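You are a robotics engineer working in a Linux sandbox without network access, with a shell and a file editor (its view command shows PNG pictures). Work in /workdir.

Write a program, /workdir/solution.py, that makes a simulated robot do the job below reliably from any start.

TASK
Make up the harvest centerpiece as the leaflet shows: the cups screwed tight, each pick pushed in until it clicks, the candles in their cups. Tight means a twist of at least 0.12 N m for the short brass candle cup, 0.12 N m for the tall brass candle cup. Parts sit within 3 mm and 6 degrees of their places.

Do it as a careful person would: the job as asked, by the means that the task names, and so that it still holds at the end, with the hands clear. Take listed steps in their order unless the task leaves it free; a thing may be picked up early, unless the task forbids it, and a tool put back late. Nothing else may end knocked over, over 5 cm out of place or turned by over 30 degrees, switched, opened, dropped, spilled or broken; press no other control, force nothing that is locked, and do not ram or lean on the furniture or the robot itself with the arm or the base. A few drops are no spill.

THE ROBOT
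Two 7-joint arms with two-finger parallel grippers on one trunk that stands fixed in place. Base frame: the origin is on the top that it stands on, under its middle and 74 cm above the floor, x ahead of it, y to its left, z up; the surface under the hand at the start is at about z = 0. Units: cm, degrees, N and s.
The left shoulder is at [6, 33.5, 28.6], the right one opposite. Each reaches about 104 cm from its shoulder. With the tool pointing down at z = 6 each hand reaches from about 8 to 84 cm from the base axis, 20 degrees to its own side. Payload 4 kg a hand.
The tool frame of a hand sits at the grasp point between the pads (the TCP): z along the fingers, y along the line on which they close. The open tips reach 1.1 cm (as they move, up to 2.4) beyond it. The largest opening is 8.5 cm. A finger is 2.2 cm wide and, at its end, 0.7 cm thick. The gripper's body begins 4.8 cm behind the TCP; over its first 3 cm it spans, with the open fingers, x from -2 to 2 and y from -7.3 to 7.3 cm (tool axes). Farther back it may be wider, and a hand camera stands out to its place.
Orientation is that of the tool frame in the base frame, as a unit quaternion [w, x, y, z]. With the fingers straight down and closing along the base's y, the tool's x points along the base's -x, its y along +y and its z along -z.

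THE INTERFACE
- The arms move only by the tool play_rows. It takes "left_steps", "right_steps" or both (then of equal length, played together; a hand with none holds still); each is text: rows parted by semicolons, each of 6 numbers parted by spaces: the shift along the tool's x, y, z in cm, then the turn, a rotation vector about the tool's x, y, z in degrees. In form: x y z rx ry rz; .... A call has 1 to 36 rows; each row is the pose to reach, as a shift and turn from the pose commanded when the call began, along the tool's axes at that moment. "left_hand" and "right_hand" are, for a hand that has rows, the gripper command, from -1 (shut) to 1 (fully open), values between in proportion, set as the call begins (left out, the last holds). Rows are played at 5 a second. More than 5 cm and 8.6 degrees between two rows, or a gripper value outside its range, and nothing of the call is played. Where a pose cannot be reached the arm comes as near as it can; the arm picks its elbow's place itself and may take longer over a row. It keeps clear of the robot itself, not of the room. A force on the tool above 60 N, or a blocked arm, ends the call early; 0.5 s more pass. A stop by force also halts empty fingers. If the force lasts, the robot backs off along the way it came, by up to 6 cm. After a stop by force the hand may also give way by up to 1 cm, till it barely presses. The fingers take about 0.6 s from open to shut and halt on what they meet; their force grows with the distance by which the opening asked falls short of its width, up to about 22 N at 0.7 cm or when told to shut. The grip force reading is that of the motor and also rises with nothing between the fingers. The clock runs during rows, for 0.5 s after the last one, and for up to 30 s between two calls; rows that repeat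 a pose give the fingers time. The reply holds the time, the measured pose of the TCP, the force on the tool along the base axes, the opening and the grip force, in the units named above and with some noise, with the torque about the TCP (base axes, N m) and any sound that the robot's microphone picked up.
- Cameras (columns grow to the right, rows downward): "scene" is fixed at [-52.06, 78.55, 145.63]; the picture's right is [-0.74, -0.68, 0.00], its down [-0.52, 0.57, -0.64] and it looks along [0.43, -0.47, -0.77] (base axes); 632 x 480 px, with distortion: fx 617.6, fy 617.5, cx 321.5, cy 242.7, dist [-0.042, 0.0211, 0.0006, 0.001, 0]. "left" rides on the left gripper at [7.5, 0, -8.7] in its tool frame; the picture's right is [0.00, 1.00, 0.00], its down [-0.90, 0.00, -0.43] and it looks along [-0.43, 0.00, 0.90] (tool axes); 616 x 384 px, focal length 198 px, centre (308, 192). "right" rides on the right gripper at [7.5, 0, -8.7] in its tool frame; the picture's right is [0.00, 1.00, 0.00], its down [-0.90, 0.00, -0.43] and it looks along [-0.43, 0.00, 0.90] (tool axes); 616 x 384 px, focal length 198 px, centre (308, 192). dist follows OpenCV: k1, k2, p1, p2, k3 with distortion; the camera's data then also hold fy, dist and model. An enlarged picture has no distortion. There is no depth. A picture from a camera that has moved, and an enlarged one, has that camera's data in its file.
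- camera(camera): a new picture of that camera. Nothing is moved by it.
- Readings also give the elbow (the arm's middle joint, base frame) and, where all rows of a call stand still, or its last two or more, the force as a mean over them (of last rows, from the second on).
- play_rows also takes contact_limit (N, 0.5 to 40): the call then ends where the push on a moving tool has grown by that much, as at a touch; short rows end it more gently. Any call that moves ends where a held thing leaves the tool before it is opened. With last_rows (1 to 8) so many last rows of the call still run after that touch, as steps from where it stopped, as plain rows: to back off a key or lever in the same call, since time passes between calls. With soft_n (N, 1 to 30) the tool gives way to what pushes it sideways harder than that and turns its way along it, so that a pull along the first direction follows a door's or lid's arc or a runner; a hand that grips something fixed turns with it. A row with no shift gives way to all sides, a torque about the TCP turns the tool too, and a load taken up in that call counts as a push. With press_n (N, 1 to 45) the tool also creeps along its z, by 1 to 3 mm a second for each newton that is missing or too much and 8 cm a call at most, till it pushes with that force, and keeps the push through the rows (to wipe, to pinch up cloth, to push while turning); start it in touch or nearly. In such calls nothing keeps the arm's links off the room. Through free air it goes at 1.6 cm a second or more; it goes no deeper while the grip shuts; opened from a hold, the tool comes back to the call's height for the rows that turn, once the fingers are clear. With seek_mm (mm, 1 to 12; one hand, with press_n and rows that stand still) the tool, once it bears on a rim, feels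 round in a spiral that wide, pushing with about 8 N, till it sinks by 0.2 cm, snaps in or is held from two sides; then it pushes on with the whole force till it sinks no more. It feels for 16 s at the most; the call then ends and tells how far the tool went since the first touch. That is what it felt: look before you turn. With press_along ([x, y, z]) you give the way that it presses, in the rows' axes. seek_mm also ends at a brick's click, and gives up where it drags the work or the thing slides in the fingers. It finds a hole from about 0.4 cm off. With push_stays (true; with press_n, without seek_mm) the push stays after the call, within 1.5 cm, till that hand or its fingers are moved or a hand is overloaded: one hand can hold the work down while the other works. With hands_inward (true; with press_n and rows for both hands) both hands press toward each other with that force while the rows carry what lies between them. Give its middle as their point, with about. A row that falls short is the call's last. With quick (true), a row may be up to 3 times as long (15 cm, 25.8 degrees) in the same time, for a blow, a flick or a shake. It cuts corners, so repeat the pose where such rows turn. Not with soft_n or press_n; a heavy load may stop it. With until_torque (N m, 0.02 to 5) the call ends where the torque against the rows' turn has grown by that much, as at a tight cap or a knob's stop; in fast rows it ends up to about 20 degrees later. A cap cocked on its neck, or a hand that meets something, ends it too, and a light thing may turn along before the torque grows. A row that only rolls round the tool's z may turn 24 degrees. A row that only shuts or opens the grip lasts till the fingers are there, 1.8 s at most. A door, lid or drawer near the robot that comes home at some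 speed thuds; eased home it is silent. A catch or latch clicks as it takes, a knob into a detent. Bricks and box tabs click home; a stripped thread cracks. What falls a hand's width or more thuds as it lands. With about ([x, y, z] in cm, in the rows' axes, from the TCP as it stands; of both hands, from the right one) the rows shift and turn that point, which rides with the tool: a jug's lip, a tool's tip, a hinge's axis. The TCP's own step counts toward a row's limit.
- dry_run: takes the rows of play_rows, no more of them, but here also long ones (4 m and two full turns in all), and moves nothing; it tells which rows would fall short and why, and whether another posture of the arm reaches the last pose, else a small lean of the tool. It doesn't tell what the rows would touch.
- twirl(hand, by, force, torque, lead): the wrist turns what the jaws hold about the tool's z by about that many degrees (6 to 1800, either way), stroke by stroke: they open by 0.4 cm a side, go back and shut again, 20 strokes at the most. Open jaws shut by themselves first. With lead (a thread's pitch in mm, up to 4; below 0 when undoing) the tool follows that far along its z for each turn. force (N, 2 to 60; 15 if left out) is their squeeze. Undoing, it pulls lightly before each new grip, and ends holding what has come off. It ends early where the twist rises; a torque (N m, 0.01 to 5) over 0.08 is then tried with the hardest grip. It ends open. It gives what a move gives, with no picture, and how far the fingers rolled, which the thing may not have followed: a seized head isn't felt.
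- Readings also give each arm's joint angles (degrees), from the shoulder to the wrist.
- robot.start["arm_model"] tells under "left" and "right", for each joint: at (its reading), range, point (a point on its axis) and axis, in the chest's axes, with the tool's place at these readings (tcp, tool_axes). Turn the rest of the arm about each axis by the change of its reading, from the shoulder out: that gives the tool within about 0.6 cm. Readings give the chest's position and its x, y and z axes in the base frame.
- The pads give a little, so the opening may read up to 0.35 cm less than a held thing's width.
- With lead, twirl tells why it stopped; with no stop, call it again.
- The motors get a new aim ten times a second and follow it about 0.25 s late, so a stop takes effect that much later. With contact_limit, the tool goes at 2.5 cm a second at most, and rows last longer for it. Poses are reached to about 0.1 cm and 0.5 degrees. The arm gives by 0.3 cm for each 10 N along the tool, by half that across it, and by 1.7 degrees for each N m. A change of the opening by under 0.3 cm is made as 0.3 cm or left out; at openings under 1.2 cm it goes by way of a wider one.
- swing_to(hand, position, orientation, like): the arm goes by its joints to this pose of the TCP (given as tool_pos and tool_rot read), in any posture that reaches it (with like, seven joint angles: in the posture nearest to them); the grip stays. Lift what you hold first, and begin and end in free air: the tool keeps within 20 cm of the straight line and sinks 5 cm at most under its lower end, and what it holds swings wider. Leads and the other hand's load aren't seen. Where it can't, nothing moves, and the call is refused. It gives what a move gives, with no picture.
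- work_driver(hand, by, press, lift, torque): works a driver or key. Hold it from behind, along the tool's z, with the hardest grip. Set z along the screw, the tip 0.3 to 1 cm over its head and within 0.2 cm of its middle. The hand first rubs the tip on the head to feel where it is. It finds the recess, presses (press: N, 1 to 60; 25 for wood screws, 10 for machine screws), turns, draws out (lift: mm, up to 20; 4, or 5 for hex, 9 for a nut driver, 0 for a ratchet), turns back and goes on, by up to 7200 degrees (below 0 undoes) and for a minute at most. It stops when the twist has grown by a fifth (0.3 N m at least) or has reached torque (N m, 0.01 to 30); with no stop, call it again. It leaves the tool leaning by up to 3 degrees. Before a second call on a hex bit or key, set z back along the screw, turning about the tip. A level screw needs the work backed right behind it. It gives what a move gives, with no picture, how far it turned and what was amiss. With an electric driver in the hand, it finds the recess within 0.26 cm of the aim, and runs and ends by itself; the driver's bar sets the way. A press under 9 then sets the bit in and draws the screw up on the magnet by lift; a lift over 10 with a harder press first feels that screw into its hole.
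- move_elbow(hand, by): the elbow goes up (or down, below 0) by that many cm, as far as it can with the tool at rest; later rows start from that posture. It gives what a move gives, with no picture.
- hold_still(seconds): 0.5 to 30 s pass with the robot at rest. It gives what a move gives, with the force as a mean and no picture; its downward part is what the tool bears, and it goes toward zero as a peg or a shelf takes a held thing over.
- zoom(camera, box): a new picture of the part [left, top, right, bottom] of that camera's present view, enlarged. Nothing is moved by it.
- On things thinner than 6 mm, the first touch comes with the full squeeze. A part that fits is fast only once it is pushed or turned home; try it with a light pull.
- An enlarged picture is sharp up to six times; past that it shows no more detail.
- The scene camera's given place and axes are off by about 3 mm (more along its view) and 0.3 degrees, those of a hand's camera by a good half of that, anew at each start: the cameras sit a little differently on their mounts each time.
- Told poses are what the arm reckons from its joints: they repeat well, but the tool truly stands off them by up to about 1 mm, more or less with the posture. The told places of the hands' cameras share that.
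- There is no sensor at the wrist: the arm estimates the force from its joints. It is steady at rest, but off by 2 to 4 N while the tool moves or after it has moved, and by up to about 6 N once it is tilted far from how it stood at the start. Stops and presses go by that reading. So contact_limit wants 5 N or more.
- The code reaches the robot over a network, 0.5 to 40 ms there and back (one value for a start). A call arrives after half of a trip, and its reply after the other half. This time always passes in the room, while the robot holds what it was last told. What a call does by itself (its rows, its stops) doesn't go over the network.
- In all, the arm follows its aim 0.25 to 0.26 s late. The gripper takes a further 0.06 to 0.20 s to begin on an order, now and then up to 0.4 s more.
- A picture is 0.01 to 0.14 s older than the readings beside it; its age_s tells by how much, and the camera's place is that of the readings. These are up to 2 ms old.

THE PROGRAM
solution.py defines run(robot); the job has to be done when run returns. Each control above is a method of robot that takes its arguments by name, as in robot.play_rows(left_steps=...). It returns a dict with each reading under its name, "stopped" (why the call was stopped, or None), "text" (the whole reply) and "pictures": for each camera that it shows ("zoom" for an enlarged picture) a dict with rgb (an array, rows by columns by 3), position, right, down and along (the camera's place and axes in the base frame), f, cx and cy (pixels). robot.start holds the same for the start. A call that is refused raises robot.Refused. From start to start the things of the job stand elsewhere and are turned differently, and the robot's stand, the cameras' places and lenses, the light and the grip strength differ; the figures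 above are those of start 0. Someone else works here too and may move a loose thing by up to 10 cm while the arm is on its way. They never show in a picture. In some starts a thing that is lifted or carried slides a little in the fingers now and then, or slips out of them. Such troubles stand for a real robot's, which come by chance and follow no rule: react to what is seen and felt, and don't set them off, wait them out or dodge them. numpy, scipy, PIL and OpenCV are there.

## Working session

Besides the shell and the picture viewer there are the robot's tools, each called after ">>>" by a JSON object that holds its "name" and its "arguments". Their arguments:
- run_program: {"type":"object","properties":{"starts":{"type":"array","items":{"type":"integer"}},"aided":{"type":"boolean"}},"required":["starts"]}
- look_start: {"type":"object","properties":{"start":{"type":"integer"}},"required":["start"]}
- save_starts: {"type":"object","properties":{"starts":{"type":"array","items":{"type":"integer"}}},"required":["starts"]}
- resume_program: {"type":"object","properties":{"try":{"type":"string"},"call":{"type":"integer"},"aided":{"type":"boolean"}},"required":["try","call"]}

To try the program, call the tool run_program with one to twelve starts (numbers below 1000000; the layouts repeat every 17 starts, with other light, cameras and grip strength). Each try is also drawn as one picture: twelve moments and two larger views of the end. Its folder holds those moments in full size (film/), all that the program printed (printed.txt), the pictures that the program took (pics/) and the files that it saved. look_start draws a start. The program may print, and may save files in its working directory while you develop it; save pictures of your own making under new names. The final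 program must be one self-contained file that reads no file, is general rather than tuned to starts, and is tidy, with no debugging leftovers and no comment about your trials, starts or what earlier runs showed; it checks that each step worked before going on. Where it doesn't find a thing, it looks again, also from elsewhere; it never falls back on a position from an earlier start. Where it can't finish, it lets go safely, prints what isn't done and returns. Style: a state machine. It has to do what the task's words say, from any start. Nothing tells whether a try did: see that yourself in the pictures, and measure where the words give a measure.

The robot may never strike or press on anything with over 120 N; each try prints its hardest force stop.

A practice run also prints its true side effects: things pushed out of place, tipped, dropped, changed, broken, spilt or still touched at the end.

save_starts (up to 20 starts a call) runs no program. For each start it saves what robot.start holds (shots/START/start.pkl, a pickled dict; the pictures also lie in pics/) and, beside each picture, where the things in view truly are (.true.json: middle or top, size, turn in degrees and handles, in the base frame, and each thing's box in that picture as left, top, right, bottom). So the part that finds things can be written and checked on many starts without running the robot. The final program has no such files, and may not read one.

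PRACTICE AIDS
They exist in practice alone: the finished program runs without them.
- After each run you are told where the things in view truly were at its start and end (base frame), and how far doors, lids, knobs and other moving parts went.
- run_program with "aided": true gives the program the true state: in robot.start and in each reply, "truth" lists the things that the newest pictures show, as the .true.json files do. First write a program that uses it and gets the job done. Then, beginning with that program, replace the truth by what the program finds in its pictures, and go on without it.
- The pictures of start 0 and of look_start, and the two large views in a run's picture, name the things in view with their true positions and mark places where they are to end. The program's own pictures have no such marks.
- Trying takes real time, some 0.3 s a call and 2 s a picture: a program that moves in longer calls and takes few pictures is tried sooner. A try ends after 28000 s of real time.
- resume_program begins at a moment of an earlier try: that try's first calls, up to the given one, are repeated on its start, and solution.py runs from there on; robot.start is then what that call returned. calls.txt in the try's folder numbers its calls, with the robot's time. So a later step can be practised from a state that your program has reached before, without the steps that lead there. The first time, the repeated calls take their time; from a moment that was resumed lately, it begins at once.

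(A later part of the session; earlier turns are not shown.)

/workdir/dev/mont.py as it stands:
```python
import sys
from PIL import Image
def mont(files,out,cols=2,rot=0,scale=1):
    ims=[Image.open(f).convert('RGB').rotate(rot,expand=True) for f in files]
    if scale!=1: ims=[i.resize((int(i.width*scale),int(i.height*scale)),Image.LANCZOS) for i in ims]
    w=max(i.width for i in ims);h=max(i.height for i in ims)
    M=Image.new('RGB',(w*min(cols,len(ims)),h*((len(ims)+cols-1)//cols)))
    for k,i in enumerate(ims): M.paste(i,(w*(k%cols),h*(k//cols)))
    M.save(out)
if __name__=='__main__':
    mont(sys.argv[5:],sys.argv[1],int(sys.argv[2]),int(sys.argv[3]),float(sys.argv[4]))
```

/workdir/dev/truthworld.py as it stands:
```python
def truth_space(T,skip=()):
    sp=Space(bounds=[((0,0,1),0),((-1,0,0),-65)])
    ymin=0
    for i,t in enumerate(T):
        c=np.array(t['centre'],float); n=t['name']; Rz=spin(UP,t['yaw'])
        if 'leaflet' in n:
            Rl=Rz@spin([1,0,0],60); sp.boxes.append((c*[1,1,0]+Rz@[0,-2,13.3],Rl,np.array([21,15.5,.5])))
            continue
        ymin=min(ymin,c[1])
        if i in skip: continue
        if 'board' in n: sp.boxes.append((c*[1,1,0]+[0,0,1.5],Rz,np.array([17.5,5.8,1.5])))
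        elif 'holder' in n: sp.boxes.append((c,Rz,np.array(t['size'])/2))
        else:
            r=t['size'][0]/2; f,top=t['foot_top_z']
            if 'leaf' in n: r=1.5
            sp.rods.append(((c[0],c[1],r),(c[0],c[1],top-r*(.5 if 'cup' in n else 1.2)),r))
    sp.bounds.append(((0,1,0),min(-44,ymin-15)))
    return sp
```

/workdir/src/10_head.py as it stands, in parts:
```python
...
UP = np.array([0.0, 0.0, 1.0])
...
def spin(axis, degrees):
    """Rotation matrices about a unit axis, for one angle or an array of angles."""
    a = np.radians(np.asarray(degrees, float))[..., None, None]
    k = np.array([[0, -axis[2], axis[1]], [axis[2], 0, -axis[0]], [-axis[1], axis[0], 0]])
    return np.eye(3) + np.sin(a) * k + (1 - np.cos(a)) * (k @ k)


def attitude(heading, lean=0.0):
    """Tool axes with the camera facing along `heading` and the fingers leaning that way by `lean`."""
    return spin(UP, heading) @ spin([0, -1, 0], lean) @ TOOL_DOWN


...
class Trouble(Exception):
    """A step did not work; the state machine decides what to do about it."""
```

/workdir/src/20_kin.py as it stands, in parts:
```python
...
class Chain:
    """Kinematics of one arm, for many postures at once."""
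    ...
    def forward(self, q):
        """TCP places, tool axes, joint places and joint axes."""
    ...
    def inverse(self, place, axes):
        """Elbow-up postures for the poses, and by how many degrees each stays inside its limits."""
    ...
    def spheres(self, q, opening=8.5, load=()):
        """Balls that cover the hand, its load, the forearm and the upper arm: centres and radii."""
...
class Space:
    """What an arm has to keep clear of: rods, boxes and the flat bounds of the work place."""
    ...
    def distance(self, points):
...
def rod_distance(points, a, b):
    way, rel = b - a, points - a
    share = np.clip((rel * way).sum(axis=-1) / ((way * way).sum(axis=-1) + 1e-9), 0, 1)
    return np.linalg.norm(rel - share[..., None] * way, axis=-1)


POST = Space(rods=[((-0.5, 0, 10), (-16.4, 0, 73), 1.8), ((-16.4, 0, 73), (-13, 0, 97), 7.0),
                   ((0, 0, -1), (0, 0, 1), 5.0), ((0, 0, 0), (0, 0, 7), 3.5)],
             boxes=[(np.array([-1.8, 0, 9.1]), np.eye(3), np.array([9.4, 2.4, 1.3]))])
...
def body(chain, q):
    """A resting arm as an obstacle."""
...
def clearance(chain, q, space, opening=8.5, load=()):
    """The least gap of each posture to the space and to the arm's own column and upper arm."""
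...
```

```bash
cd /workdir; cat > src/30_arm.py <<'EOF'

# ---------------------------------------------------------------- moving an arm

class Arm:
    """One arm with its gripper: readings, short straight moves and planned swings."""

    def __init__(self, robot, side, readings):
        self.robot, self.side, self.readings = robot, side, readings
        self.chain = Chain(robot.start["arm_model"][side], np.array(robot.start["chest position"], float))
        self.load = ()
        self.dice = np.random.default_rng(0)

    def read(self, name):
        return np.array(self.readings[f"{self.side}_{name}"], float)

    @property
    def place(self):
        return self.read("tool_pos")

    @property
    def axes(self):
        return Rotation.from_quat(np.roll(self.read("tool_rot"), -1)).as_matrix()

    @property
    def joints(self):
        return self.read("joint angles")

    @property
    def opening(self):
        return float(self.read("width"))

    def call(self, control, **arguments):
        try:
            reply = getattr(self.robot, control)(**arguments)
        except self.robot.Refused as refusal:
            raise Trouble(f"{control} of the {self.side} arm was refused: {refusal}") from None
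        self.readings.update({k: v for k, v in reply.items() if k.startswith(("left_", "right_"))})
        return reply

    def rows(self, place, axes, step, rest):
        """The straight way to a pose as rows for play_rows, with `rest` rows that stand still."""
        shift = self.axes.T @ (place - self.place)
        turn = Rotation.from_matrix(self.axes.T @ axes).as_rotvec(degrees=True)
        count = int(np.clip(np.ceil(max(np.linalg.norm(shift) / step, np.linalg.norm(turn) / 5)), 1, 36 - rest))
        shares = list(np.arange(1, count + 1) / count) + [1.0] * rest
        return "; ".join(" ".join(f"{v:.3f}" for v in s * np.r_[shift, turn]) for s in shares)

    def move(self, place=None, axes=None, step=2.0, rest=1, opening=None, **options):
        place = self.place if place is None else np.asarray(place, float)
        axes = self.axes if axes is None else axes
        options[f"{self.side}_steps"] = self.rows(place, axes, step, rest)
        if opening is not None:
            options[f"{self.side}_hand"] = float(np.clip(opening / 4.26 - 1, -1, 1))
        return self.call("play_rows", **options)

    def go(self, place, axes=None, within=0.3, step=2.0, **options):
        """Move through free air and make sure that the pose was reached."""
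        axes = self.axes if axes is None else axes
        for _ in range(3):
            reply = self.move(place, axes, step, **options)
            if reply["stopped"]:
                raise Trouble(reply["stopped"])
            if np.linalg.norm(self.place - place) <= within:
                return
        if np.linalg.norm(self.place - place) > 0.3:
            raise Trouble(f"the {self.side} arm falls short of {np.round(place, 1)}")

    def fingers(self, opening):
        return self.move(opening=opening, rest=4)

    def gaps(self, q, space):
        return clearance(self.chain, q, space, self.opening, self.load)

    def route(self, goal, space, margin=2.5):
        """Postures to pass on the way to the goal, each leg a straight line of the joints."""
        start = self.joints
        ends = np.minimum(self.gaps(np.array([start, goal]), space) - 0.15, margin)

        def clear(paths):
            ok = np.ones(len(paths), bool)
            for count in (3, 8, 40):
                if not ok.any():
                    break
                share = np.linspace(0, 1, count)[:, None]
                legs = paths[ok]
                q = legs[:, :-1, None] + share * np.diff(legs, axis=1)[:, :, None]
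                gap = self.gaps(q.reshape(-1, 7), space).reshape(len(legs), -1)
                q = q.reshape(len(legs), -1, 7)
                need = np.minimum(ends[0] + 0.06 * np.abs(q - start)[..., :6].max(axis=-1),
                                  ends[1] + 0.06 * np.abs(q - goal)[..., :6].max(axis=-1))
                ok[ok] = (gap >= np.minimum(need, margin)).all(axis=1)
            return ok

        if clear(np.array([[start, goal]]))[0]:
            return [goal]
        for stops, spread in ((1, 10), (2, 10), (1, 22), (2, 20), (3, 20), (2, 35), (3, 35), (3, 50)):
            share = np.sort(self.dice.random((240, stops, 1)), axis=1)
            between = start + share * (goal - start) + spread * (
                self.dice.normal(size=(240, 1, 7)) * 0.8 + self.dice.normal(size=(240, stops, 7)) * 0.5
            ) * [1, 0.8, 0, 1, 0.5, 1, 1.5]
            between = np.clip(between, self.chain.limits[:, 0] + 8, self.chain.limits[:, 1] - 4)
            paths = np.concatenate([np.tile(start, (240, 1, 1)), between, np.tile(goal, (240, 1, 1))], axis=1)
            paths = paths[np.argsort((np.abs(np.diff(paths, axis=1)) * [2, 2, 1, 2, 1, 1, 0.5]).sum(axis=(1, 2)))]
            for batch in np.split(paths, 6):
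                found = np.flatnonzero(clear(batch))
                if len(found):
                    return list(batch[found[0], 1:])
        raise Trouble(f"no clear way for the {self.side} arm")

    def swing(self, goal, space, aim=None):
        """Go to a posture by the joints, round everything in the space."""
        for stop in self.route(np.asarray(goal, float), space):
            start = self.joints
            way = self.chain.forward(np.linspace(start, stop, 20))[0]
            bulge = max(rod_distance(way, way[0], way[-1]).max() / 10, (way[[0, -1], 2].min() - way[:, 2].min()) / 3)
            for q in np.linspace(start, stop, int(np.ceil(np.sqrt(max(bulge, 1e-3)))) + 1)[1:]:
                if np.abs(q - self.joints).max() < 0.5:
                    continue
                tcp, tool = (a[0] for a in self.chain.forward(q)[:2])
                reply = self.call("swing_to", hand=self.side, position=tcp.tolist(), like=q.tolist(),
                                  orientation=np.roll(Rotation.from_matrix(tool).as_quat(), 1).tolist())
                if reply["stopped"]:
                    raise Trouble(reply["stopped"])

EOF
cat > dev/expl.py <<'EOF'
import pickle
CAMP=np.array([7.5,0,-8.7]); CAMA=np.array([-0.4305,0,0.9026]); CAMD=np.array([-0.9026,0,-0.4305])
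def zoom_at(arm,P,mag,name=None):
    d=np.array(P)-arm.place-arm.axes@CAMP; z=d@arm.axes@CAMA
    u=308+198.2*(d@arm.axes[:,1])/z; v=192+198.2*(d@arm.axes@CAMD)/z; w,h=308/mag,192/mag
    u=np.clip(u,w,616-w); v=np.clip(v,h,384-h)
    rep=arm.robot.zoom(camera=arm.side,box=[float(u-w),float(v-h),float(u+w),float(v+h)])
    c=rep['pictures']['zoom']
    if name: pickle.dump(dict(c,truth=rep.get('truth'),tp=arm.place,tR=arm.axes,w=arm.opening),open(name+'.pkl','wb')); cv2.imwrite(name+'.png',c['rgb'][...,::-1])
    return rep
def show(rep,side='left'):
    o='right' if side=='left' else 'left'
    print('  |'.join(l.replace(side+'_','') for l in rep['text'].split('\n') if not l.startswith((o,'chest',side+'_elbow',side+'_tool_rot',side+'_joint',side+' joints','hardest','stops so'))))
def tr(rep,name):
    print('   TRUE',[ (t['name'][:9],t['centre'],t['yaw'],t['tilt']) for t in rep['truth'] if any(n in t['name'] for n in name)])
def to(arm,p,R,space):
    q,room=arm.chain.inverse(p,R); assert room[0]>0,(p,q,room)
    arm.swing(q[0],space)
EOF
cat > dev/e4.py <<'EOF'
def run(robot):
    rd=dict(robot.start); L=Arm(robot,'left',rd); Rr=Arm(robot,'right',rd)
    T=robot.start['truth']; base=truth_space(T)+POST
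    Rr.swing([0,-15,0,60,0,100,150],base+body(L.chain,L.joints))
    S=base+body(Rr.chain,Rr.joints)
    to(L,[17.1,-25.1,14],attitude(30),S)
    L.go([17.1,-25.1,10],opening=5)
    zoom_at(L,[17.1,-25.1,2],3,'a1')
    L.go([17.1,-25.1,3.5],within=.03)
    show(L.fingers(0))
    tr(zoom_at(L,[17.1,-25.1,2],2.5,'a2'),['short'])
    L.go([17.1,-25.1,15]); L.load=[(0,0,2,2)]
    to(L,[22.4,10.6,12],attitude(0),S)
    tr(zoom_at(L,L.place,2.5,'a3'),['short'])
    L.go([22.4,10.6,8.],within=.03)
    tr(zoom_at(L,L.place-[0,0,3],3,'a4'),['short','board'])
    show(L.move([22.4,10.6,6.0],step=.2,contact_limit=6))
    tr(zoom_at(L,L.place-[0,0,3],3,'a5'),['short','board'])
    show(L.move(rest=5,press_n=8,seek_mm=4))
    tr(zoom_at(L,L.place-[0,0,3],3,'a6'),['short','board'])
    show(L.call('twirl',hand='left',by=360,force=20,torque=0.2,lead=1.25))
    tr(zoom_at(L,L.place-[0,0,3],3,'a7'),['short','board'])
    show(L.call('twirl',hand='left',by=1800,force=20,torque=0.2,lead=1.25))
    tr(zoom_at(L,L.place-[0,0,3],3,'a8'),['short','board'])
    L.go(L.place+[0,0,10])
    tr(zoom_at(L,[22.4,10.6,5],3,'a9'),['short','board'])
EOF
cat src/10_head.py src/20_kin.py src/30_arm.py dev/truthworld.py dev/expl.py dev/e4.py > solution.py
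```

```text
(no output)
```

>>> {"name": "run_program", "arguments": {"starts": [0], "aided": true}}

```text
start 0: the program crashed; ended at 2 s after 2 calls; force stops 0; side effects: none; picture: runs/008_start0/film.png
truly, at the start (base frame, cm): centerpiece board middle [22.5, -1.6, 1.9], turned -79.0 degrees; cream taper candle middle [30.7, -30.2, 7.4], turned -97.0 degrees; red taper candle middle [30.0, -35.8, 7.4], turned -97.0 degrees; cream taper candle middle [31.5, -24.7, 7.4], turned -97.0 degrees; short brass candle cup middle [2.0, -21.3, 2.1], turned -67.0 degrees; tall brass candle cup middle [22.0, -31.8, 3.3], turned -92.0 degrees; short brass candle cup middle [17.1, -25.1, 2.1], turned -107.0 degrees; orange velvet pumpkin pick middle [30.1, 28.7, 4.3], turned -82.0 degrees; pink peony pick middle [22.5, 34.4, 4.0], turned -82.0 degrees; yellow velvet pumpkin pick middle [29.2, 35.4, 4.3], turned -82.0 degrees; purple peony pick middle [23.4, 27.7, 4.0], turned -82.0 degrees; green leaf pick middle [35.9, 36.4, 5.2], turned -82.0 degrees; green leaf pick middle [36.9, 29.6, 5.2], turned -82.0 degrees; centerpiece leaflet middle [48.9, -4.8, 13.3], turned -84.0 degrees; pick holder middle [29.7, 32.0, 1.4], turned -82.0 degrees; taper holder middle [30.7, -30.2, 1.3], turned -97.0 degrees
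truly, at the end (base frame, cm): centerpiece board middle [22.5, -1.6, 1.9], turned -79.0 degrees; cream taper candle middle [30.7, -30.2, 7.4], turned -97.0 degrees; red taper candle middle [30.0, -35.8, 7.4], turned -97.0 degrees; cream taper candle middle [31.5, -24.7, 7.4], turned -97.0 degrees; short brass candle cup middle [2.0, -21.3, 2.1], turned -67.0 degrees; tall brass candle cup middle [22.0, -31.8, 3.3], turned -92.0 degrees; short brass candle cup middle [17.1, -25.1, 2.1], turned -107.0 degrees; orange velvet pumpkin pick middle [30.1, 28.7, 4.3], turned -82.0 degrees; pink peony pick middle [22.5, 34.4, 4.0], turned -82.0 degrees; yellow velvet pumpkin pick middle [29.2, 35.4, 4.3], turned -82.0 degrees; purple peony pick middle [23.4, 27.7, 4.0], turned -82.0 degrees; green leaf pick middle [35.9, 36.4, 5.2], turned -82.0 degrees; green leaf pick middle [36.9, 29.6, 5.2], turned -82.0 degrees; centerpiece leaflet middle [48.9, -4.8, 13.3], turned -84.0 degrees; pick holder middle [29.7, 32.0, 1.4], turned -82.0 degrees
Traceback (most recent call last):
  File "solution.py", line 354, in run
    to(L,[17.1,-25.1,14],attitude(30),S)
    ~~^^^^^^^^^^^^^^^^^^^^^^^^^^^^^^^^^^
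  File "solution.py", line 348, in to
    arm.swing(q[0],space)
    ~~~~~~~~~^^^^^^^^^^^^
  File "solution.py", line 308, in swing
    reply = self.call("swing_to", hand=self.side, position=tcp.tolist(), like=q.tolist(),
  File "solution.py", line 224, in call
    raise Trouble(f"{control} of the {self.side} arm was refused: {refusal}") from None
<run_path>.Trouble: swing_to of the left arm was refused: it found no way there; nothing moved
```

```bash
cd /workdir; P=$(ls -d runs/*|tail -1); cut -c1-620 $P/printed.txt; python3 dev/mont.py dev/a.png 3 180 .8 $P/a?.png
```

```text
Traceback (most recent call last):
  File "solution.py", line 354, in run
    to(L,[17.1,-25.1,14],attitude(30),S)
    ~~^^^^^^^^^^^^^^^^^^^^^^^^^^^^^^^^^^
  File "solution.py", line 348, in to
    arm.swing(q[0],space)
    ~~~~~~~~~^^^^^^^^^^^^
  File "solution.py", line 308, in swing
    reply = self.call("swing_to", hand=self.side, position=tcp.tolist(), like=q.tolist(),
  File "solution.py", line 224, in call
    raise Trouble(f"{control} of the {self.side} arm was refused: {refusal}") from None
<run_path>.Trouble: swing_to of the left arm was refused: it found no way there; nothing movedTraceback (most recent call last):
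  File "/workdir/dev/mont.py", line 11, in <module>
    mont(sys.argv[5:],sys.argv[1],int(sys.argv[2]),int(sys.argv[3]),float(sys.argv[4]))
    ~~~~^^^^^^^^^^^^^^^^^^^^^^^^^^^^^^^^^^^^^^^^^^^^^^^^^^^^^^^^^^^^^^^^^^^^^^^^^^^^^^^
  File "/workdir/dev/mont.py", line 4, in mont
    ims=[Image.open(f).convert('RGB').rotate(rot,expand=True) for f in files]
         ~~~~~~~~~~^^^
    fp = builtins.open(filename, "rb")
FileNotFoundError: [Errno 2] No such file or directory: 'runs/008_start0/a?.png'
```

```bash
cd /workdir; cat > dev/e5.py <<'EOF'
def run(robot):
    rd=dict(robot.start); L=Arm(robot,'left',rd); Rr=Arm(robot,'right',rd)
    T=robot.start['truth']; base=truth_space(T)+POST
    Rr.swing([0,-15,0,60,0,100,150],base+body(L.chain,L.joints)); print(Rr.joints,Rr.place)
    S=base+body(Rr.chain,Rr.joints)
    def row(p,R):
        return ' '.join('%.3f'%v for v in np.r_[L.axes.T@(np.array(p)-L.place),Rotation.from_matrix(L.axes.T@R).as_rotvec(degrees=True)])
    def probe(ps,R,sp):
        rep=robot.dry_run(left_steps='; '.join(row(p,R) for p in ps))
        q,_=L.chain.inverse(ps[-1],R); print(ps[-1],'mine %.1f'%L.gaps(q,sp)[0],rep['text'][:230])
    for yaw in (30,-30,90):
        to(L,[20,-5,20],attitude(yaw),S); print('yaw',yaw,L.joints)
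        for p in ([17.1,-25.1,14],[17.1,-25.1,3.5],[6,-25,14],[6,-22,4],[6,-20,25],[25,-30,20]):
            probe([[p[0],p[1]+10,p[2]+3],p],attitude(yaw),body(Rr.chain,Rr.joints))
        for p in ([17.1,-20,16],[17.1,-23,16],[17.1,-25.1,16]):
            try: to(L,p,attitude(yaw),S); print('ok',p,L.gaps(L.joints,body(Rr.chain,Rr.joints)))
            except Trouble as e: print(p,e)
EOF
cat src/10_head.py src/20_kin.py src/30_arm.py dev/truthworld.py dev/expl.py dev/e5.py > solution.py
```

```text
(no output)
```

>>> {"name": "run_program", "arguments": {"starts": [0], "aided": true}}

```text
start 0: the program ran to its end; ended at 28 s after 31 calls; force stops 0; side effects: none; picture: runs/009_start0/film.png
truly, at the start (base frame, cm): centerpiece board middle [22.5, -1.6, 1.9], turned -79.0 degrees; cream taper candle middle [30.7, -30.2, 7.4], turned -97.0 degrees; red taper candle middle [30.0, -35.8, 7.4], turned -97.0 degrees; cream taper candle middle [31.5, -24.7, 7.4], turned -97.0 degrees; short brass candle cup middle [2.0, -21.3, 2.1], turned -67.0 degrees; tall brass candle cup middle [22.0, -31.8, 3.3], turned -92.0 degrees; short brass candle cup middle [17.1, -25.1, 2.1], turned -107.0 degrees; orange velvet pumpkin pick middle [30.1, 28.7, 4.3], turned -82.0 degrees; pink peony pick middle [22.5, 34.4, 4.0], turned -82.0 degrees; yellow velvet pumpkin pick middle [29.2, 35.4, 4.3], turned -82.0 degrees; purple peony pick middle [23.4, 27.7, 4.0], turned -82.0 degrees; green leaf pick middle [35.9, 36.4, 5.2], turned -82.0 degrees; green leaf pick middle [36.9, 29.6, 5.2], turned -82.0 degrees; centerpiece leaflet middle [48.9, -4.8, 13.3], turned -84.0 degrees; pick holder middle [29.7, 32.0, 1.4], turned -82.0 degrees; taper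 holder middle [30.7, -30.2, 1.3], turned -97.0 degrees
truly, at the end (base frame, cm): centerpiece board middle [22.5, -1.6, 1.9], turned -79.0 degrees; cream taper candle middle [30.7, -30.2, 7.4], turned -97.0 degrees; cream taper candle middle [31.5, -24.7, 7.4], turned -97.0 degrees; short brass candle cup middle [2.0, -21.3, 2.1], turned -67.0 degrees; tall brass candle cup middle [22.0, -31.8, 3.3], turned -92.0 degrees; short brass candle cup middle [17.1, -25.1, 2.1], turned -107.0 degrees; orange velvet pumpkin pick middle [30.1, 28.7, 4.3], turned -82.0 degrees; pink peony pick middle [22.5, 34.4, 4.0], turned -82.0 degrees; yellow velvet pumpkin pick middle [29.2, 35.4, 4.3], turned -82.0 degrees; purple peony pick middle [23.4, 27.7, 4.0], turned -82.0 degrees; green leaf pick middle [35.9, 36.4, 5.2], turned -82.0 degrees; green leaf pick middle [36.9, 29.6, 5.2], turned -82.0 degrees; taper holder middle [30.7, -30.2, 1.3], turned -97.0 degrees; centerpiece leaflet middle [48.9, -4.8, 13.3], turned -84.0 degrees
fall short: row 2 (row 2: the arm would meet the robot's body; short by 2.5 cm and 0.0 degrees; no clear posture reaches the last pose from here; it does with the tool turned by [-14.0, 4.0, 0.0] degrees about the 
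[6, -25, 14] mine -4.1 left hand would fall short: row 2 (row 2: the arm would meet the other arm; short by 5.2 cm and 0.0 degrees; no clear posture reaches the last pose from here)
[6, -22, 4] mine -0.4 left hand would fall short: row 2 (row 2: the arm would meet the robot's body; short by 0.9 cm and 0.0 degrees; no clear posture reaches the last pose from here; it does with the tool turned by [-13.0, -8.0, 0.0] degrees about the
[6, -20, 25] mine 0.6 every row is in reach
[25, -30, 20] mine 4.0 every row is in reach
ok [17.1, -20, 16] [2.04559479]
[17.1, -23, 16] swing_to of the left arm was refused: it found no way there; nothing moved
[17.1, -25.1, 16] swing_to of the left arm was refused: it found no way there; nothing moved
yaw -30 [ 68.2  19.7  -2.  103.6   0.9  56.5 139.2]
[17.1, -25.1, 14] mine 1.1 every row is in reach
[17.1, -25.1, 3.5] mine 2.1 every row is in reach
[6, -25, 14] mine -2.3 left hand would fall short: row 2 (row 2: the arm would meet the other arm; short by 4.2 cm and 0.0 degrees; no clear posture reaches the last pose from here)
[6, -22, 4] mine 0.1 every row is in reach
[6, -20, 25] mine 0.6 every row is in reach
[25, -30, 20] mine 5.8 every row is in reach
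ok [17.1, -20, 16] [4.61739055]
ok [17.1, -23, 16] [2.89339656]
ok [17.1, -25.1, 16] [1.36073744]
yaw 90 [ 68.8  19.7  -1.4 103.5   0.9  56.7  19.5]
[17.1, -25.1, 14] mine 0.2 every row is in reach
[17.1, -25.1, 3.5] mine 1.5 every row is in reach
[6, -25, 14] mine -6.8 left hand would fall short: row 2 (row 2: the arm would meet the other arm; short by 8.7 cm and 0.0 degrees; no clear posture reaches the last pose from here)
[6, -22, 4] mine -3.8 left hand would fall short: row 2 (row 2: the arm would meet the robot's body; short by 4.2 cm and 0.0 degrees; no clear posture reaches the last pose from here; it does with the tool turned by [-30.0, 0.0, 0.0] degrees about the 
[6, -20, 25] mine -1.7 left hand would fall short: row 2 (row 2: the arm would meet the other arm; short by 0.7 cm and 0.0 degrees; no clear posture reaches the last pose from here; it does with the tool turned by [-11.0, -11.0, 0.0] degrees about the b
[25, -30, 20] mine 5.7 every row is in reach
ok [17.1, -20, 16] [2.89855115]
ok [17.1, -23, 16] [1.30664284]
ok [17.1, -25.1, 16] [0.45951628]
```

```bash
cd /workdir; P=$(ls -d runs/*|tail -1); cut -c1-260 $P/printed.txt | head -16
```

```text
[-8.000e-01 -1.490e+01 -1.000e-01  6.010e+01 -7.000e-01  1.000e+02
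  1.505e+02] [ 35.15 -32.81  65.97]
yaw 30 [ 66.9  20.   -3.5 103.3   1.2  57.   79.3]
[17.1, -25.1, 14] mine -1.1 left hand would fall short: row 2 (row 2: the arm would meet the other arm; short by 3.3 cm and 0.0 degrees; no clear posture reaches the last pose from here; it does with the tool turned by [-14.0, 4.0, 0.0] degrees about the bas
[17.1, -25.1, 3.5] mine -1.1 left hand would fall short: row 2 (row 2: the arm would meet the robot's body; short by 2.5 cm and 0.0 degrees; no clear posture reaches the last pose from here; it does with the tool turned by [-14.0, 4.0, 0.0] degrees about the 
[6, -25, 14] mine -4.1 left hand would fall short: row 2 (row 2: the arm would meet the other arm; short by 5.2 cm and 0.0 degrees; no clear posture reaches the last pose from here)
[6, -22, 4] mine -0.4 left hand would fall short: row 2 (row 2: the arm would meet the robot's body; short by 0.9 cm and 0.0 degrees; no clear posture reaches the last pose from here; it does with the tool turned by [-13.0, -8.0, 0.0] degrees about the
[6, -20, 25] mine 0.6 every row is in reach
[25, -30, 20] mine 4.0 every row is in reach
ok [17.1, -20, 16] [2.04559479]
[17.1, -23, 16] swing_to of the left arm was refused: it found no way there; nothing moved
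[17.1, -25.1, 16] swing_to of the left arm was refused: it found no way there; nothing moved
yaw -30 [ 68.2  19.7  -2.  103.6   0.9  56.5 139.2]
[17.1, -25.1, 14] mine 1.1 every row is in reach
[17.1, -25.1, 3.5] mine 2.1 every row is in reach
[6, -25, 14] mine -2.3 left hand would fall short: row 2 (row 2: the arm would meet the other arm; short by 4.2 cm and 0.0 degrees; no clear posture reaches the last pose from here)
```

```bash
cd /workdir; sed -i 's/attitude(30),S/attitude(-30),S/' dev/e4.py; cat src/10_head.py src/20_kin.py src/30_arm.py dev/truthworld.py dev/expl.py dev/e4.py > solution.py
```

```text
(no output)
```

>>> {"name": "run_program", "arguments": {"starts": [0], "aided": true}}

```text
start 0: the program ran to its end; ended at 46 s after 24 calls; force stops 0; side effects: none; picture: runs/010_start0/film.png
truly, at the start (base frame, cm): centerpiece board middle [22.5, -1.6, 1.9], turned -79.0 degrees; cream taper candle middle [30.7, -30.2, 7.4], turned -97.0 degrees; red taper candle middle [30.0, -35.8, 7.4], turned -97.0 degrees; cream taper candle middle [31.5, -24.7, 7.4], turned -97.0 degrees; short brass candle cup middle [2.0, -21.3, 2.1], turned -67.0 degrees; tall brass candle cup middle [22.0, -31.8, 3.3], turned -92.0 degrees; short brass candle cup middle [17.1, -25.1, 2.1], turned -107.0 degrees; orange velvet pumpkin pick middle [30.1, 28.7, 4.3], turned -82.0 degrees; pink peony pick middle [22.5, 34.4, 4.0], turned -82.0 degrees; yellow velvet pumpkin pick middle [29.2, 35.4, 4.3], turned -82.0 degrees; purple peony pick middle [23.4, 27.7, 4.0], turned -82.0 degrees; green leaf pick middle [35.9, 36.4, 5.2], turned -82.0 degrees; green leaf pick middle [36.9, 29.6, 5.2], turned -82.0 degrees; centerpiece leaflet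 middle [48.9, -4.8, 13.3], turned -84.0 degrees; pick holder middle [29.7, 32.0, 1.4], turned -82.0 degrees; taper holder middle [30.7, -30.2, 1.3], turned -97.0 degrees
truly, at the end (base frame, cm): centerpiece board middle [22.5, -1.6, 1.9], turned -79.0 degrees; cream taper candle middle [30.7, -30.2, 7.4], turned -97.0 degrees; red taper candle middle [30.0, -35.8, 7.4], turned -97.0 degrees; cream taper candle middle [31.5, -24.7, 7.4], turned -97.0 degrees; short brass candle cup middle [2.0, -21.3, 2.1], turned -67.0 degrees; tall brass candle cup middle [22.0, -31.8, 3.3], turned -92.0 degrees; short brass candle cup middle [17.6, -31.9, 2.1], turned -107.0 degrees; orange velvet pumpkin pick middle [30.1, 28.7, 4.3], turned -82.0 degrees; pink peony pick middle [22.5, 34.4, 4.0], turned -82.0 degrees; yellow velvet pumpkin pick middle [29.2, 35.4, 4.3], turned -82.0 degrees; purple peony pick middle [23.4, 27.7, 4.0], turned -82.0 degrees; green leaf pick middle [35.9, 36.4, 5.2], turned -82.0 degrees; green leaf pick middle [36.9, 29.6, 5.2], turned -82.0 degrees; pick holder middle [29.7, 32.0, 1.4], turned -82.0 degrees; centerpiece leaflet middle [48.9, -4.8, 13.3], turned -84.0 degrees; taper holder middle [30.7, -30.2, 1.3], turned -97.0 degrees
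time_s: 11.1  |tool_pos: [17.1, -25.09, 3.49]  |contact_force: [-0.1, 0.5, 0.9]  |mean force: [-0.07, 0.57, 0.83]  |torque: [-0.13, 0.23, -0.08]  |width: 0.0  |finger_force: 17.8
   TRUE [('short bra', [2.0, -21.3, 2.1], -67.0, 0), ('short bra', [17.6, -31.9, 2.1], -107.0, 0)]
   TRUE [('short bra', [2.0, -21.3, 2.1], -67.0, 0), ('short bra', [17.6, -31.9, 2.1], -107.0, 0)]
   TRUE [('centerpie', [22.5, -1.6, 1.9], -79.0, 0), ('short bra', [2.0, -21.3, 2.1], -67.0, 0), ('short bra', [17.6, -31.9, 2.1], -107.0, 0)]
time_s: 22.9  |tool_pos: [22.37, 10.68, 6.19]  |contact_force: [-0.9, -0.3, 1.8]  |torque: [0.07, -0.18, -0.09]  |width: 0.0  |finger_force: 18.2  |stopped in row 12 (left hand): the force on the tool changed by as much as was asked; the commanded pose now lies on the row's line, as far along as the tool got
   TRUE [('centerpie', [22.5, -1.6, 1.9], -79.0, 0), ('short bra', [2.0, -21.3, 2.1], -67.0, 0), ('short bra', [17.6, -31.9, 2.1], -107.0, 0)]
time_s: 39.9  |tool_pos: [22.29, 10.52, 6.19]  |contact_force: [1.7, -0.6, 10.8]  |mean force: [1.26, -0.74, 8.8]  |torque: [-0.04, -0.09, -0.06]  |width: 0.0  |finger_force: 17.5  |the left tool went since the first touch: [-0.09, -0.13, 0.0]
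   TRUE [('centerpie', [22.5, -1.6, 1.9], -79.0, 0), ('short bra', [2.0, -21.3, 2.1], -67.0, 0), ('short bra', [17.6, -31.9, 2.1], -107.0, 0)]
time_s: 42.0  |tool_pos: [22.2, 10.72, 6.2]  |contact_force: [-0.5, -0.6, 0.6]  |mean force: [-0.33, -0.76, 1.42]  |torque: [0.01, -0.03, -0.06]  |width: 0.0  |finger_force: 17.8  |fingers rolled: 0.0  |strokes: 0  |stopped: the jaws are shut, and hold nothing
   TRUE [('centerpie', [22.5, -1.6, 1.9], -79.0, 0), ('short bra', [2.0, -21.3, 2.1], -67.0, 0), ('short bra', [17.6, -31.9, 2.1], -107.0, 0)]
time_s: 44.0  |tool_pos: [22.2, 10.72, 6.2]  |contact_force: [-0.5, -0.6, 0.7]  |mean force: [-0.51, -0.61, 0.71]  |torque: [0.02, -0.02, -0.05]  |width: 0.0  |finger_force: 17.6  |fingers rolled: 0.0  |strokes: 0  |stopped: the jaws are shut, and hold nothing
   TRUE [('centerpie', [22.5, -1.6, 1.9], -79.0, 0), ('short bra', [2.0, -21.3, 2.1], -67.0, 0), ('short bra', [17.6, -31.9, 2.1], -107.0, 0)]
   TRUE [('centerpie', [22.5, -1.6, 1.9], -79.0, 0), ('short bra', [2.0, -21.3, 2.1], -67.0, 0), ('short bra', [17.6, -31.9, 2.1], -107.0, 0)]
```

```bash
cd /workdir; P=$(ls -d runs/*|tail -1); python3 dev/mont.py dev/a.png 3 180 .8 $P/a?.png; head -c 1800 $P/printed.txt
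```

```text
time_s: 11.1  |tool_pos: [17.1, -25.09, 3.49]  |contact_force: [-0.1, 0.5, 0.9]  |mean force: [-0.07, 0.57, 0.83]  |torque: [-0.13, 0.23, -0.08]  |width: 0.0  |finger_force: 17.8
   TRUE [('short bra', [2.0, -21.3, 2.1], -67.0, 0), ('short bra', [17.6, -31.9, 2.1], -107.0, 0)]
   TRUE [('short bra', [2.0, -21.3, 2.1], -67.0, 0), ('short bra', [17.6, -31.9, 2.1], -107.0, 0)]
   TRUE [('centerpie', [22.5, -1.6, 1.9], -79.0, 0), ('short bra', [2.0, -21.3, 2.1], -67.0, 0), ('short bra', [17.6, -31.9, 2.1], -107.0, 0)]
time_s: 22.9  |tool_pos: [22.37, 10.68, 6.19]  |contact_force: [-0.9, -0.3, 1.8]  |torque: [0.07, -0.18, -0.09]  |width: 0.0  |finger_force: 18.2  |stopped in row 12 (left hand): the force on the tool changed by as much as was asked; the commanded pose now lies on the row's line, as far along as the tool got
   TRUE [('centerpie', [22.5, -1.6, 1.9], -79.0, 0), ('short bra', [2.0, -21.3, 2.1], -67.0, 0), ('short bra', [17.6, -31.9, 2.1], -107.0, 0)]
time_s: 39.9  |tool_pos: [22.29, 10.52, 6.19]  |contact_force: [1.7, -0.6, 10.8]  |mean force: [1.26, -0.74, 8.8]  |torque: [-0.04, -0.09, -0.06]  |width: 0.0  |finger_force: 17.5  |the left tool went since the first touch: [-0.09, -0.13, 0.0]
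   TRUE [('centerpie', [22.5, -1.6, 1.9], -79.0, 0), ('short bra', [2.0, -21.3, 2.1], -67.0, 0), ('short bra', [17.6, -31.9, 2.1], -107.0, 0)]
time_s: 42.0  |tool_pos: [22.2, 10.72, 6.2]  |contact_force: [-0.5, -0.6, 0.6]  |mean force: [-0.33, -0.76, 1.42]  |torque: [0.01, -0.03, -0.06]  |width: 0.0  |finger_force: 17.8  |fingers rolled: 0.0  |strokes: 0  |stopped: the jaws are shut, and hold nothing
   TRUE [('centerpie', [22.5, -1.6, 1.9], -79.0, 0), ('short bra', [2.0, -21.3, 2.1], -67.0, 0), ('short bra', [17.6, -31.9, 2.1], -107.0, 0)]
time_s: 44.0  |tool_pos: [22.2, 10.7
```

```bash
cd /workdir
python3 - <<'EOF'
s=open('/workdir/src/20_kin.py').read()
a=s.index('POST = Space')
s=s[:a]+'''# The robot's own parts are drawn 1 cm too large, since it keeps that far from itself.
POST = Space(rods=[((-0.5, 0, 10), (-16.4, 0, 73), 2.8), ((-16.4, 0, 73), (-13, 0, 97), 8.0),
                   ((0, 0, -1), (0, 0, 0), 5.6), ((0, 0, 0), (0, 0, 7), 4.4)],
             boxes=[(np.array([-1.8, 0, 9.1]), np.eye(3), np.array([10.2, 3.2, 2.1]))])


def column(chain):
    """The part of an arm that never moves out of the way."""
    return Space(rods=[(chain.shoulder * [1, 1, 0], chain.shoulder - [0, 0, 3], 5.8),
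                       (chain.shoulder, chain.shoulder, 7.2)])


def body(chain, q):
    """A resting arm as an obstacle."""
    tcp, tool, points, _ = (a[0] for a in chain.forward(q))
    return column(chain) + Space(rods=[
        (points[1], points[3], 6.4), (points[3], points[3], 7.4), (points[3], points[5], 5.8),
        (points[5], tcp - 6 * tool[:, 2], 6.0), (tcp + tool @ [0, -4, -3], tcp + tool @ [0, 4, -3], 5.5),
        (tcp + tool @ [6, 0, -11], tcp + tool @ [5, 0, -14], 6.0)])


def clearances(chain, q, space, opening=8.5, load=()):
    """For each posture, the gap of each ball to the space and to the arm's own column and upper arm."""
    centres, radii = chain.spheres(q, opening, load)
    gaps = space.distance(centres)
    outer = centres[:, :-14]
    own = np.minimum(column(chain).distance(outer), rod_distance(outer, centres[:, -8:-7], centres[:, -1:]) - 6.0)
    gaps[:, :-14] = np.minimum(gaps[:, :-14], own)
    return gaps - radii

'''
open('/workdir/src/20_kin.py','w').write(s)
s=open('/workdir/src/30_arm.py').read()
s=s.replace("return clearance(self.chain, q, space, self.opening, self.load)","return clearances(self.chain, q, space, self.opening, self.load).min(axis=1)")
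open('/workdir/src/30_arm.py','w').write(s)
EOF
cat > dev/e6.py <<'EOF'
H=np.arange(-180,180,10.)
def stances(arm,p,lean,space,opening,lift):
    R=attitude(H,lean); cost=np.zeros(len(H))
    for h in (0,lift/2,lift):
        q,room=arm.chain.inverse(np.tile(np.array(p)+[0,0,h],(len(H),1)),R)
        g=clearances(arm.chain,q,space,opening)
        cost+=np.exp(-g).sum(1)/3+10*np.exp(-np.maximum(room,0)/6)+np.where((room<2)|(g.min(1)<.2),np.inf,0)
    return R,q,cost
class Ex:
    def __init__(s,robot):
        s.robot=robot; rd=dict(robot.start); s.L=Arm(robot,'left',rd); s.R=Arm(robot,'right',rd)
        s.T=list(robot.start.get('truth',[])); s.upd(robot.camera(camera='scene'))
    def upd(s,rep):
        for t in rep['truth']:
            c=[i for i,x in enumerate(s.T) if x['name']==t['name']]
            n=2 if any(k in t['name'] for k in('short','cream','green')) else 1
            d=[np.linalg.norm(np.array(s.T[i]['centre'])-t['centre']) for i in c]
            if len(c)<n and (not c or min(d)>1): s.T.append(t)
            else: s.T[c[int(np.argmin(d))]]=t
        return rep
    def space(s,arm,skip=()):
        o=s.R if arm is s.L else s.L
        return truth_space(s.T,skip)+POST+body(o.chain,o.joints)
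    def B(s,u,v,z):
        b=[t for t in s.T if 'board' in t['name']][0]
        return np.array(b['centre'])*[1,1,0]+spin(UP,b['yaw'])@[u,v,z]
    def find(s,name,near):
        c=[i for i,x in enumerate(s.T) if name in x['name']]
        return min(c,key=lambda i:np.linalg.norm(np.array(s.T[i]['centre'][:2])-near))
    def hover(s,arm,p,lean,opening,lift,skip=()):
        R,q,cost=stances(arm,p,lean,s.space(arm,skip),opening,lift)
        cost=cost+np.abs(q[:,6]-arm.joints[6])/100
        k=np.argmin(cost); assert np.isfinite(cost[k]),('no stance',p)
        arm.swing(q[k],s.space(arm,skip if arm.load else ())); arm.go(np.array(p)+[0,0,lift],R[k],opening=None if arm.load else opening)
        print('hover',H[k],q[k].round())
    def grab(s,arm,i,z,lean,w,lift,tag):
        for _ in range(3):
            p=np.array([*s.T[i]['centre'][:2],z])
            s.hover(arm,p,lean,w+1.8,lift,[i])
            s.upd(zoom_at(arm,p,2.5,tag+'1')); s.upd(s.robot.camera(camera='scene'))
            if np.linalg.norm(np.array(s.T[i]['centre'][:2])-p[:2])<.3: break
            print('moved',s.T[i]['centre'])
        arm.go(p,within=.03); show(arm.fingers(0),arm.side)
        s.peek(arm,i,tag+'2')
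        arm.go(p+[0,0,lift]); 
        arm.load=[(*(arm.axes.T@[0,0,-d]),1.5) for d in np.arange(1,z-1,1.5)]
        s.peek(arm,i,tag+'3')
    def peek(s,arm,i,tag,mag=2.5):
        rep=zoom_at(arm,arm.place-[0,0,2.5],mag,tag)
        c=[t for t in rep['truth'] if t['name']==s.T[i]['name']]
        b=[t for t in rep['truth'] if 'board' in t['name']]
        if c:
            t=min(c,key=lambda t:np.linalg.norm(t['centre']-arm.place)); s.T[i]=t
            print('   TRUE',tag,t['centre'],t['yaw'],t['tilt'],t['foot_top_z'],'tcp',arm.place,'w',arm.opening,b and (b[0]['centre'],b[0]['yaw']))
EOF
cat > dev/e7.py <<'EOF'
def run(robot):
    E=Ex(robot); L=E.L
    E.R.swing([0,-15,0,60,0,100,150],E.space(E.R))
    i=E.find('short',[2,-21])
    E.grab(L,i,3.5,0,2.9,4.5,'a')
    p=E.B(-12,2.2,6.5)
    E.hover(L,p,0,4,5,[i]); E.peek(L,i,'a4')
    L.go(p+[0,0,1.3],within=.03)
    show(L.move(p-[0,0,.3],step=.2,contact_limit=6)); E.peek(L,i,'a5')
    show(L.move(rest=5,press_n=8,seek_mm=4)); E.peek(L,i,'a6')
    show(L.call('twirl',hand='left',by=360,force=20,torque=0.2,lead=1.25)); E.peek(L,i,'a7'); print(L.joints)
    show(L.call('twirl',hand='left',by=1800,force=20,torque=0.2,lead=1.25)); E.peek(L,i,'a8'); print(L.joints)
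    L.go(L.place+[0,0,6]); E.peek(L,i,'a9')
EOF
cat src/10_head.py src/20_kin.py src/30_arm.py dev/truthworld.py dev/expl.py dev/e6.py dev/e7.py > solution.py
```

```text
(no output)
```

>>> {"name": "run_program", "arguments": {"starts": [0], "aided": true}}

```text
start 0: the program ran to its end; ended at 131 s after 29 calls; force stops 0; side effects: none; picture: runs/011_start0/film.png
truly, at the start (base frame, cm): centerpiece board middle [22.5, -1.6, 1.9], turned -79.0 degrees; cream taper candle middle [30.7, -30.2, 7.4], turned -97.0 degrees; red taper candle middle [30.0, -35.8, 7.4], turned -97.0 degrees; cream taper candle middle [31.5, -24.7, 7.4], turned -97.0 degrees; short brass candle cup middle [2.0, -21.3, 2.1], turned -67.0 degrees; tall brass candle cup middle [22.0, -31.8, 3.3], turned -92.0 degrees; short brass candle cup middle [17.1, -25.1, 2.1], turned -107.0 degrees; orange velvet pumpkin pick middle [30.1, 28.7, 4.3], turned -82.0 degrees; pink peony pick middle [22.5, 34.4, 4.0], turned -82.0 degrees; yellow velvet pumpkin pick middle [29.2, 35.4, 4.3], turned -82.0 degrees; purple peony pick middle [23.4, 27.7, 4.0], turned -82.0 degrees; green leaf pick middle [35.9, 36.4, 5.2], turned -82.0 degrees; green leaf pick middle [36.9, 29.6, 5.2], turned -82.0 degrees; centerpiece leaflet middle [48.9, -4.8, 13.3], turned -84.0 degrees; pick holder middle [29.7, 32.0, 1.4], turned -82.0 degrees; taper holder middle [30.7, -30.2, 1.3], turned -97.0 degrees
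truly, at the end (base frame, cm): centerpiece board middle [22.6, -1.4, 1.9], turned -80.0 degrees; cream taper candle middle [30.7, -30.2, 7.4], turned -97.0 degrees; red taper candle middle [30.0, -35.8, 7.4], turned -97.0 degrees; cream taper candle middle [31.5, -24.7, 7.4], turned -97.0 degrees; short brass candle cup middle [22.6, 10.8, 5.1], turned -28.0 degrees; tall brass candle cup middle [22.0, -31.8, 3.3], turned -92.0 degrees; short brass candle cup middle [17.1, -25.1, 2.1], turned -107.0 degrees; orange velvet pumpkin pick middle [30.1, 28.7, 4.3], turned -82.0 degrees; pink peony pick middle [22.5, 34.4, 4.0], turned -82.0 degrees; yellow velvet pumpkin pick middle [29.2, 35.4, 4.3], turned -82.0 degrees; purple peony pick middle [23.4, 27.7, 4.0], turned -82.0 degrees; green leaf pick middle [35.9, 36.4, 5.2], turned -82.0 degrees; green leaf pick middle [36.9, 29.6, 5.2], turned -82.0 degrees; pick holder middle [29.7, 32.0, 1.4], turned -82.0 degrees; centerpiece leaflet middle [48.9, -4.8, 13.3], turned -84.0 degrees; taper holder middle [30.7, -30.2, 1.3], turned -97.0 degrees
hover -40.0 [ 94.  45.   0.  83.   0.  52. 126.]
time_s: 14.7  |tool_pos: [2.04, -21.38, 3.51]  |contact_force: [0.0, -0.4, 0.6]  |mean force: [-0.02, -0.32, 0.59]  |torque: [0.01, 0.08, -0.07]  |width: 2.88  |finger_force: 21.9
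   TRUE a2 [2.0, -21.3, 2.1] -68.0 0 [0.0, 4.2] tcp [  2.04 -21.38   3.51] w 2.88 ([22.5, -1.6, 1.9], -79.0)
   TRUE a3 [1.9, -21.3, 6.6] -68.0 0 [4.4, 8.7] tcp [  1.92 -21.3    7.94] w 2.88 ([22.5, -1.6, 1.9], -79.0)
hover 0.0 [ 54.  15.   0. 133.   0.  32. 126.]
   TRUE a4 [22.3, 10.6, 10.1] -27.0 0 [8.0, 12.2] tcp [22.39 10.57 11.51] w 2.88 ([22.5, -1.6, 1.9], -79.0)
time_s: 24.1  |tool_pos: [22.37, 10.65, 6.88]  |contact_force: [0.0, -1.1, 1.8]  |torque: [0.02, 0.08, -0.05]  |width: 2.88  |finger_force: 21.0  |stopped in row 8 (left hand): the force on the tool changed by as much as was asked; the commanded pose now lies on the row's line, as far along as the tool got
   TRUE a5 [22.3, 10.6, 5.5] -28.0 0 [3.4, 7.6] tcp [22.37 10.65  6.88] w 2.88 ([22.4, -1.6, 1.9], -79.0)
time_s: 29.8  |tool_pos: [22.29, 10.61, 6.84]  |contact_force: [-2.2, -2.9, -0.9]  |mean force: [-0.4, 0.09, 8.59]  |torque: [0.07, 0.02, 0.06]  |width: 2.88  |finger_force: 22.0  |the left tool went since the first touch: [-0.08, -0.04, -0.04]  |stopped in row 6 (left hand): it sank and bears again, or is held from two sides; the commanded pose is now the measured one
   TRUE a6 [22.2, 10.6, 5.5] -28.0 0 [3.4, 7.6] tcp [22.29 10.61  6.84] w 2.88 ([22.4, -1.6, 1.9], -79.0)
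time_s: 62.0  |tool_pos: [22.48, 10.69, 6.74]  |contact_force: [0.6, -0.7, 0.1]  |mean force: [0.7, -0.72, 0.22]  |torque: [-0.06, 0.22, -0.19]  |width: 4.23  |finger_force: 0.0  |fingers rolled: 360.0  |strokes: 4
   TRUE a7 [22.4, 10.7, 5.4] -28.0 0 [3.3, 7.5] tcp [22.48 10.69  6.74] w 4.23 ([22.5, -1.5, 1.9], -79.0)
[ 24.7  29.4 -37.8 134.7  40.3  27.7  84.3]
time_s: 129.3  |tool_pos: [22.64, 10.85, 6.46]  |contact_force: [-0.3, 0.2, -0.6]  |mean force: [-0.25, 0.3, -0.46]  |torque: [0.06, 0.07, -0.05]  |width: 4.23  |finger_force: 0.1  |fingers rolled: 714.0  |strokes: 7  |stopped: the twist at the wrist rose to the torque asked for
   TRUE a8 [22.6, 10.8, 5.1] -28.0 0 [3.0, 7.2] tcp [22.64 10.85  6.46] w 4.23 ([22.6, -1.4, 1.9], -80.0)
[ 29.4  27.9 -30.7 135.3  35.4  24.5  39.2]
   TRUE a9 [22.6, 10.8, 5.1] -28.0 0 [3.0, 7.2] tcp [22.58 10.91 12.51] w 4.23 ([22.6, -1.4, 1.9], -80.0)
```

```bash
cd /workdir; P=$(ls -d runs/*|tail -1); python3 dev/mont.py dev/a.png 3 180 .8 $P/a?.png; head -c 1200 $P/printed.txt
```

```text
hover -40.0 [ 94.  45.   0.  83.   0.  52. 126.]
time_s: 14.7  |tool_pos: [2.04, -21.38, 3.51]  |contact_force: [0.0, -0.4, 0.6]  |mean force: [-0.02, -0.32, 0.59]  |torque: [0.01, 0.08, -0.07]  |width: 2.88  |finger_force: 21.9
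   TRUE a2 [2.0, -21.3, 2.1] -68.0 0 [0.0, 4.2] tcp [  2.04 -21.38   3.51] w 2.88 ([22.5, -1.6, 1.9], -79.0)
   TRUE a3 [1.9, -21.3, 6.6] -68.0 0 [4.4, 8.7] tcp [  1.92 -21.3    7.94] w 2.88 ([22.5, -1.6, 1.9], -79.0)
hover 0.0 [ 54.  15.   0. 133.   0.  32. 126.]
   TRUE a4 [22.3, 10.6, 10.1] -27.0 0 [8.0, 12.2] tcp [22.39 10.57 11.51] w 2.88 ([22.5, -1.6, 1.9], -79.0)
time_s: 24.1  |tool_pos: [22.37, 10.65, 6.88]  |contact_force: [0.0, -1.1, 1.8]  |torque: [0.02, 0.08, -0.05]  |width: 2.88  |finger_force: 21.0  |stopped in row 8 (left hand): the force on the tool changed by as much as was asked; the commanded pose now lies on the row's line, as far along as the tool got
   TRUE a5 [22.3, 10.6, 5.5] -28.0 0 [3.4, 7.6] tcp [22.37 10.65  6.88] w 2.88 ([22.4, -1.6, 1.9], -79.0)
time_s: 29.8  |tool_pos: [22.29, 10.61, 6.84]  |contact_force: [-2.2, -2.9, -0.9]  |mean force: [-0.4, 0.09, 8.59]  |torque: [0.07, 0.02, 0.06]  |width: 2.88  |finger_force: 22.0  |the
```

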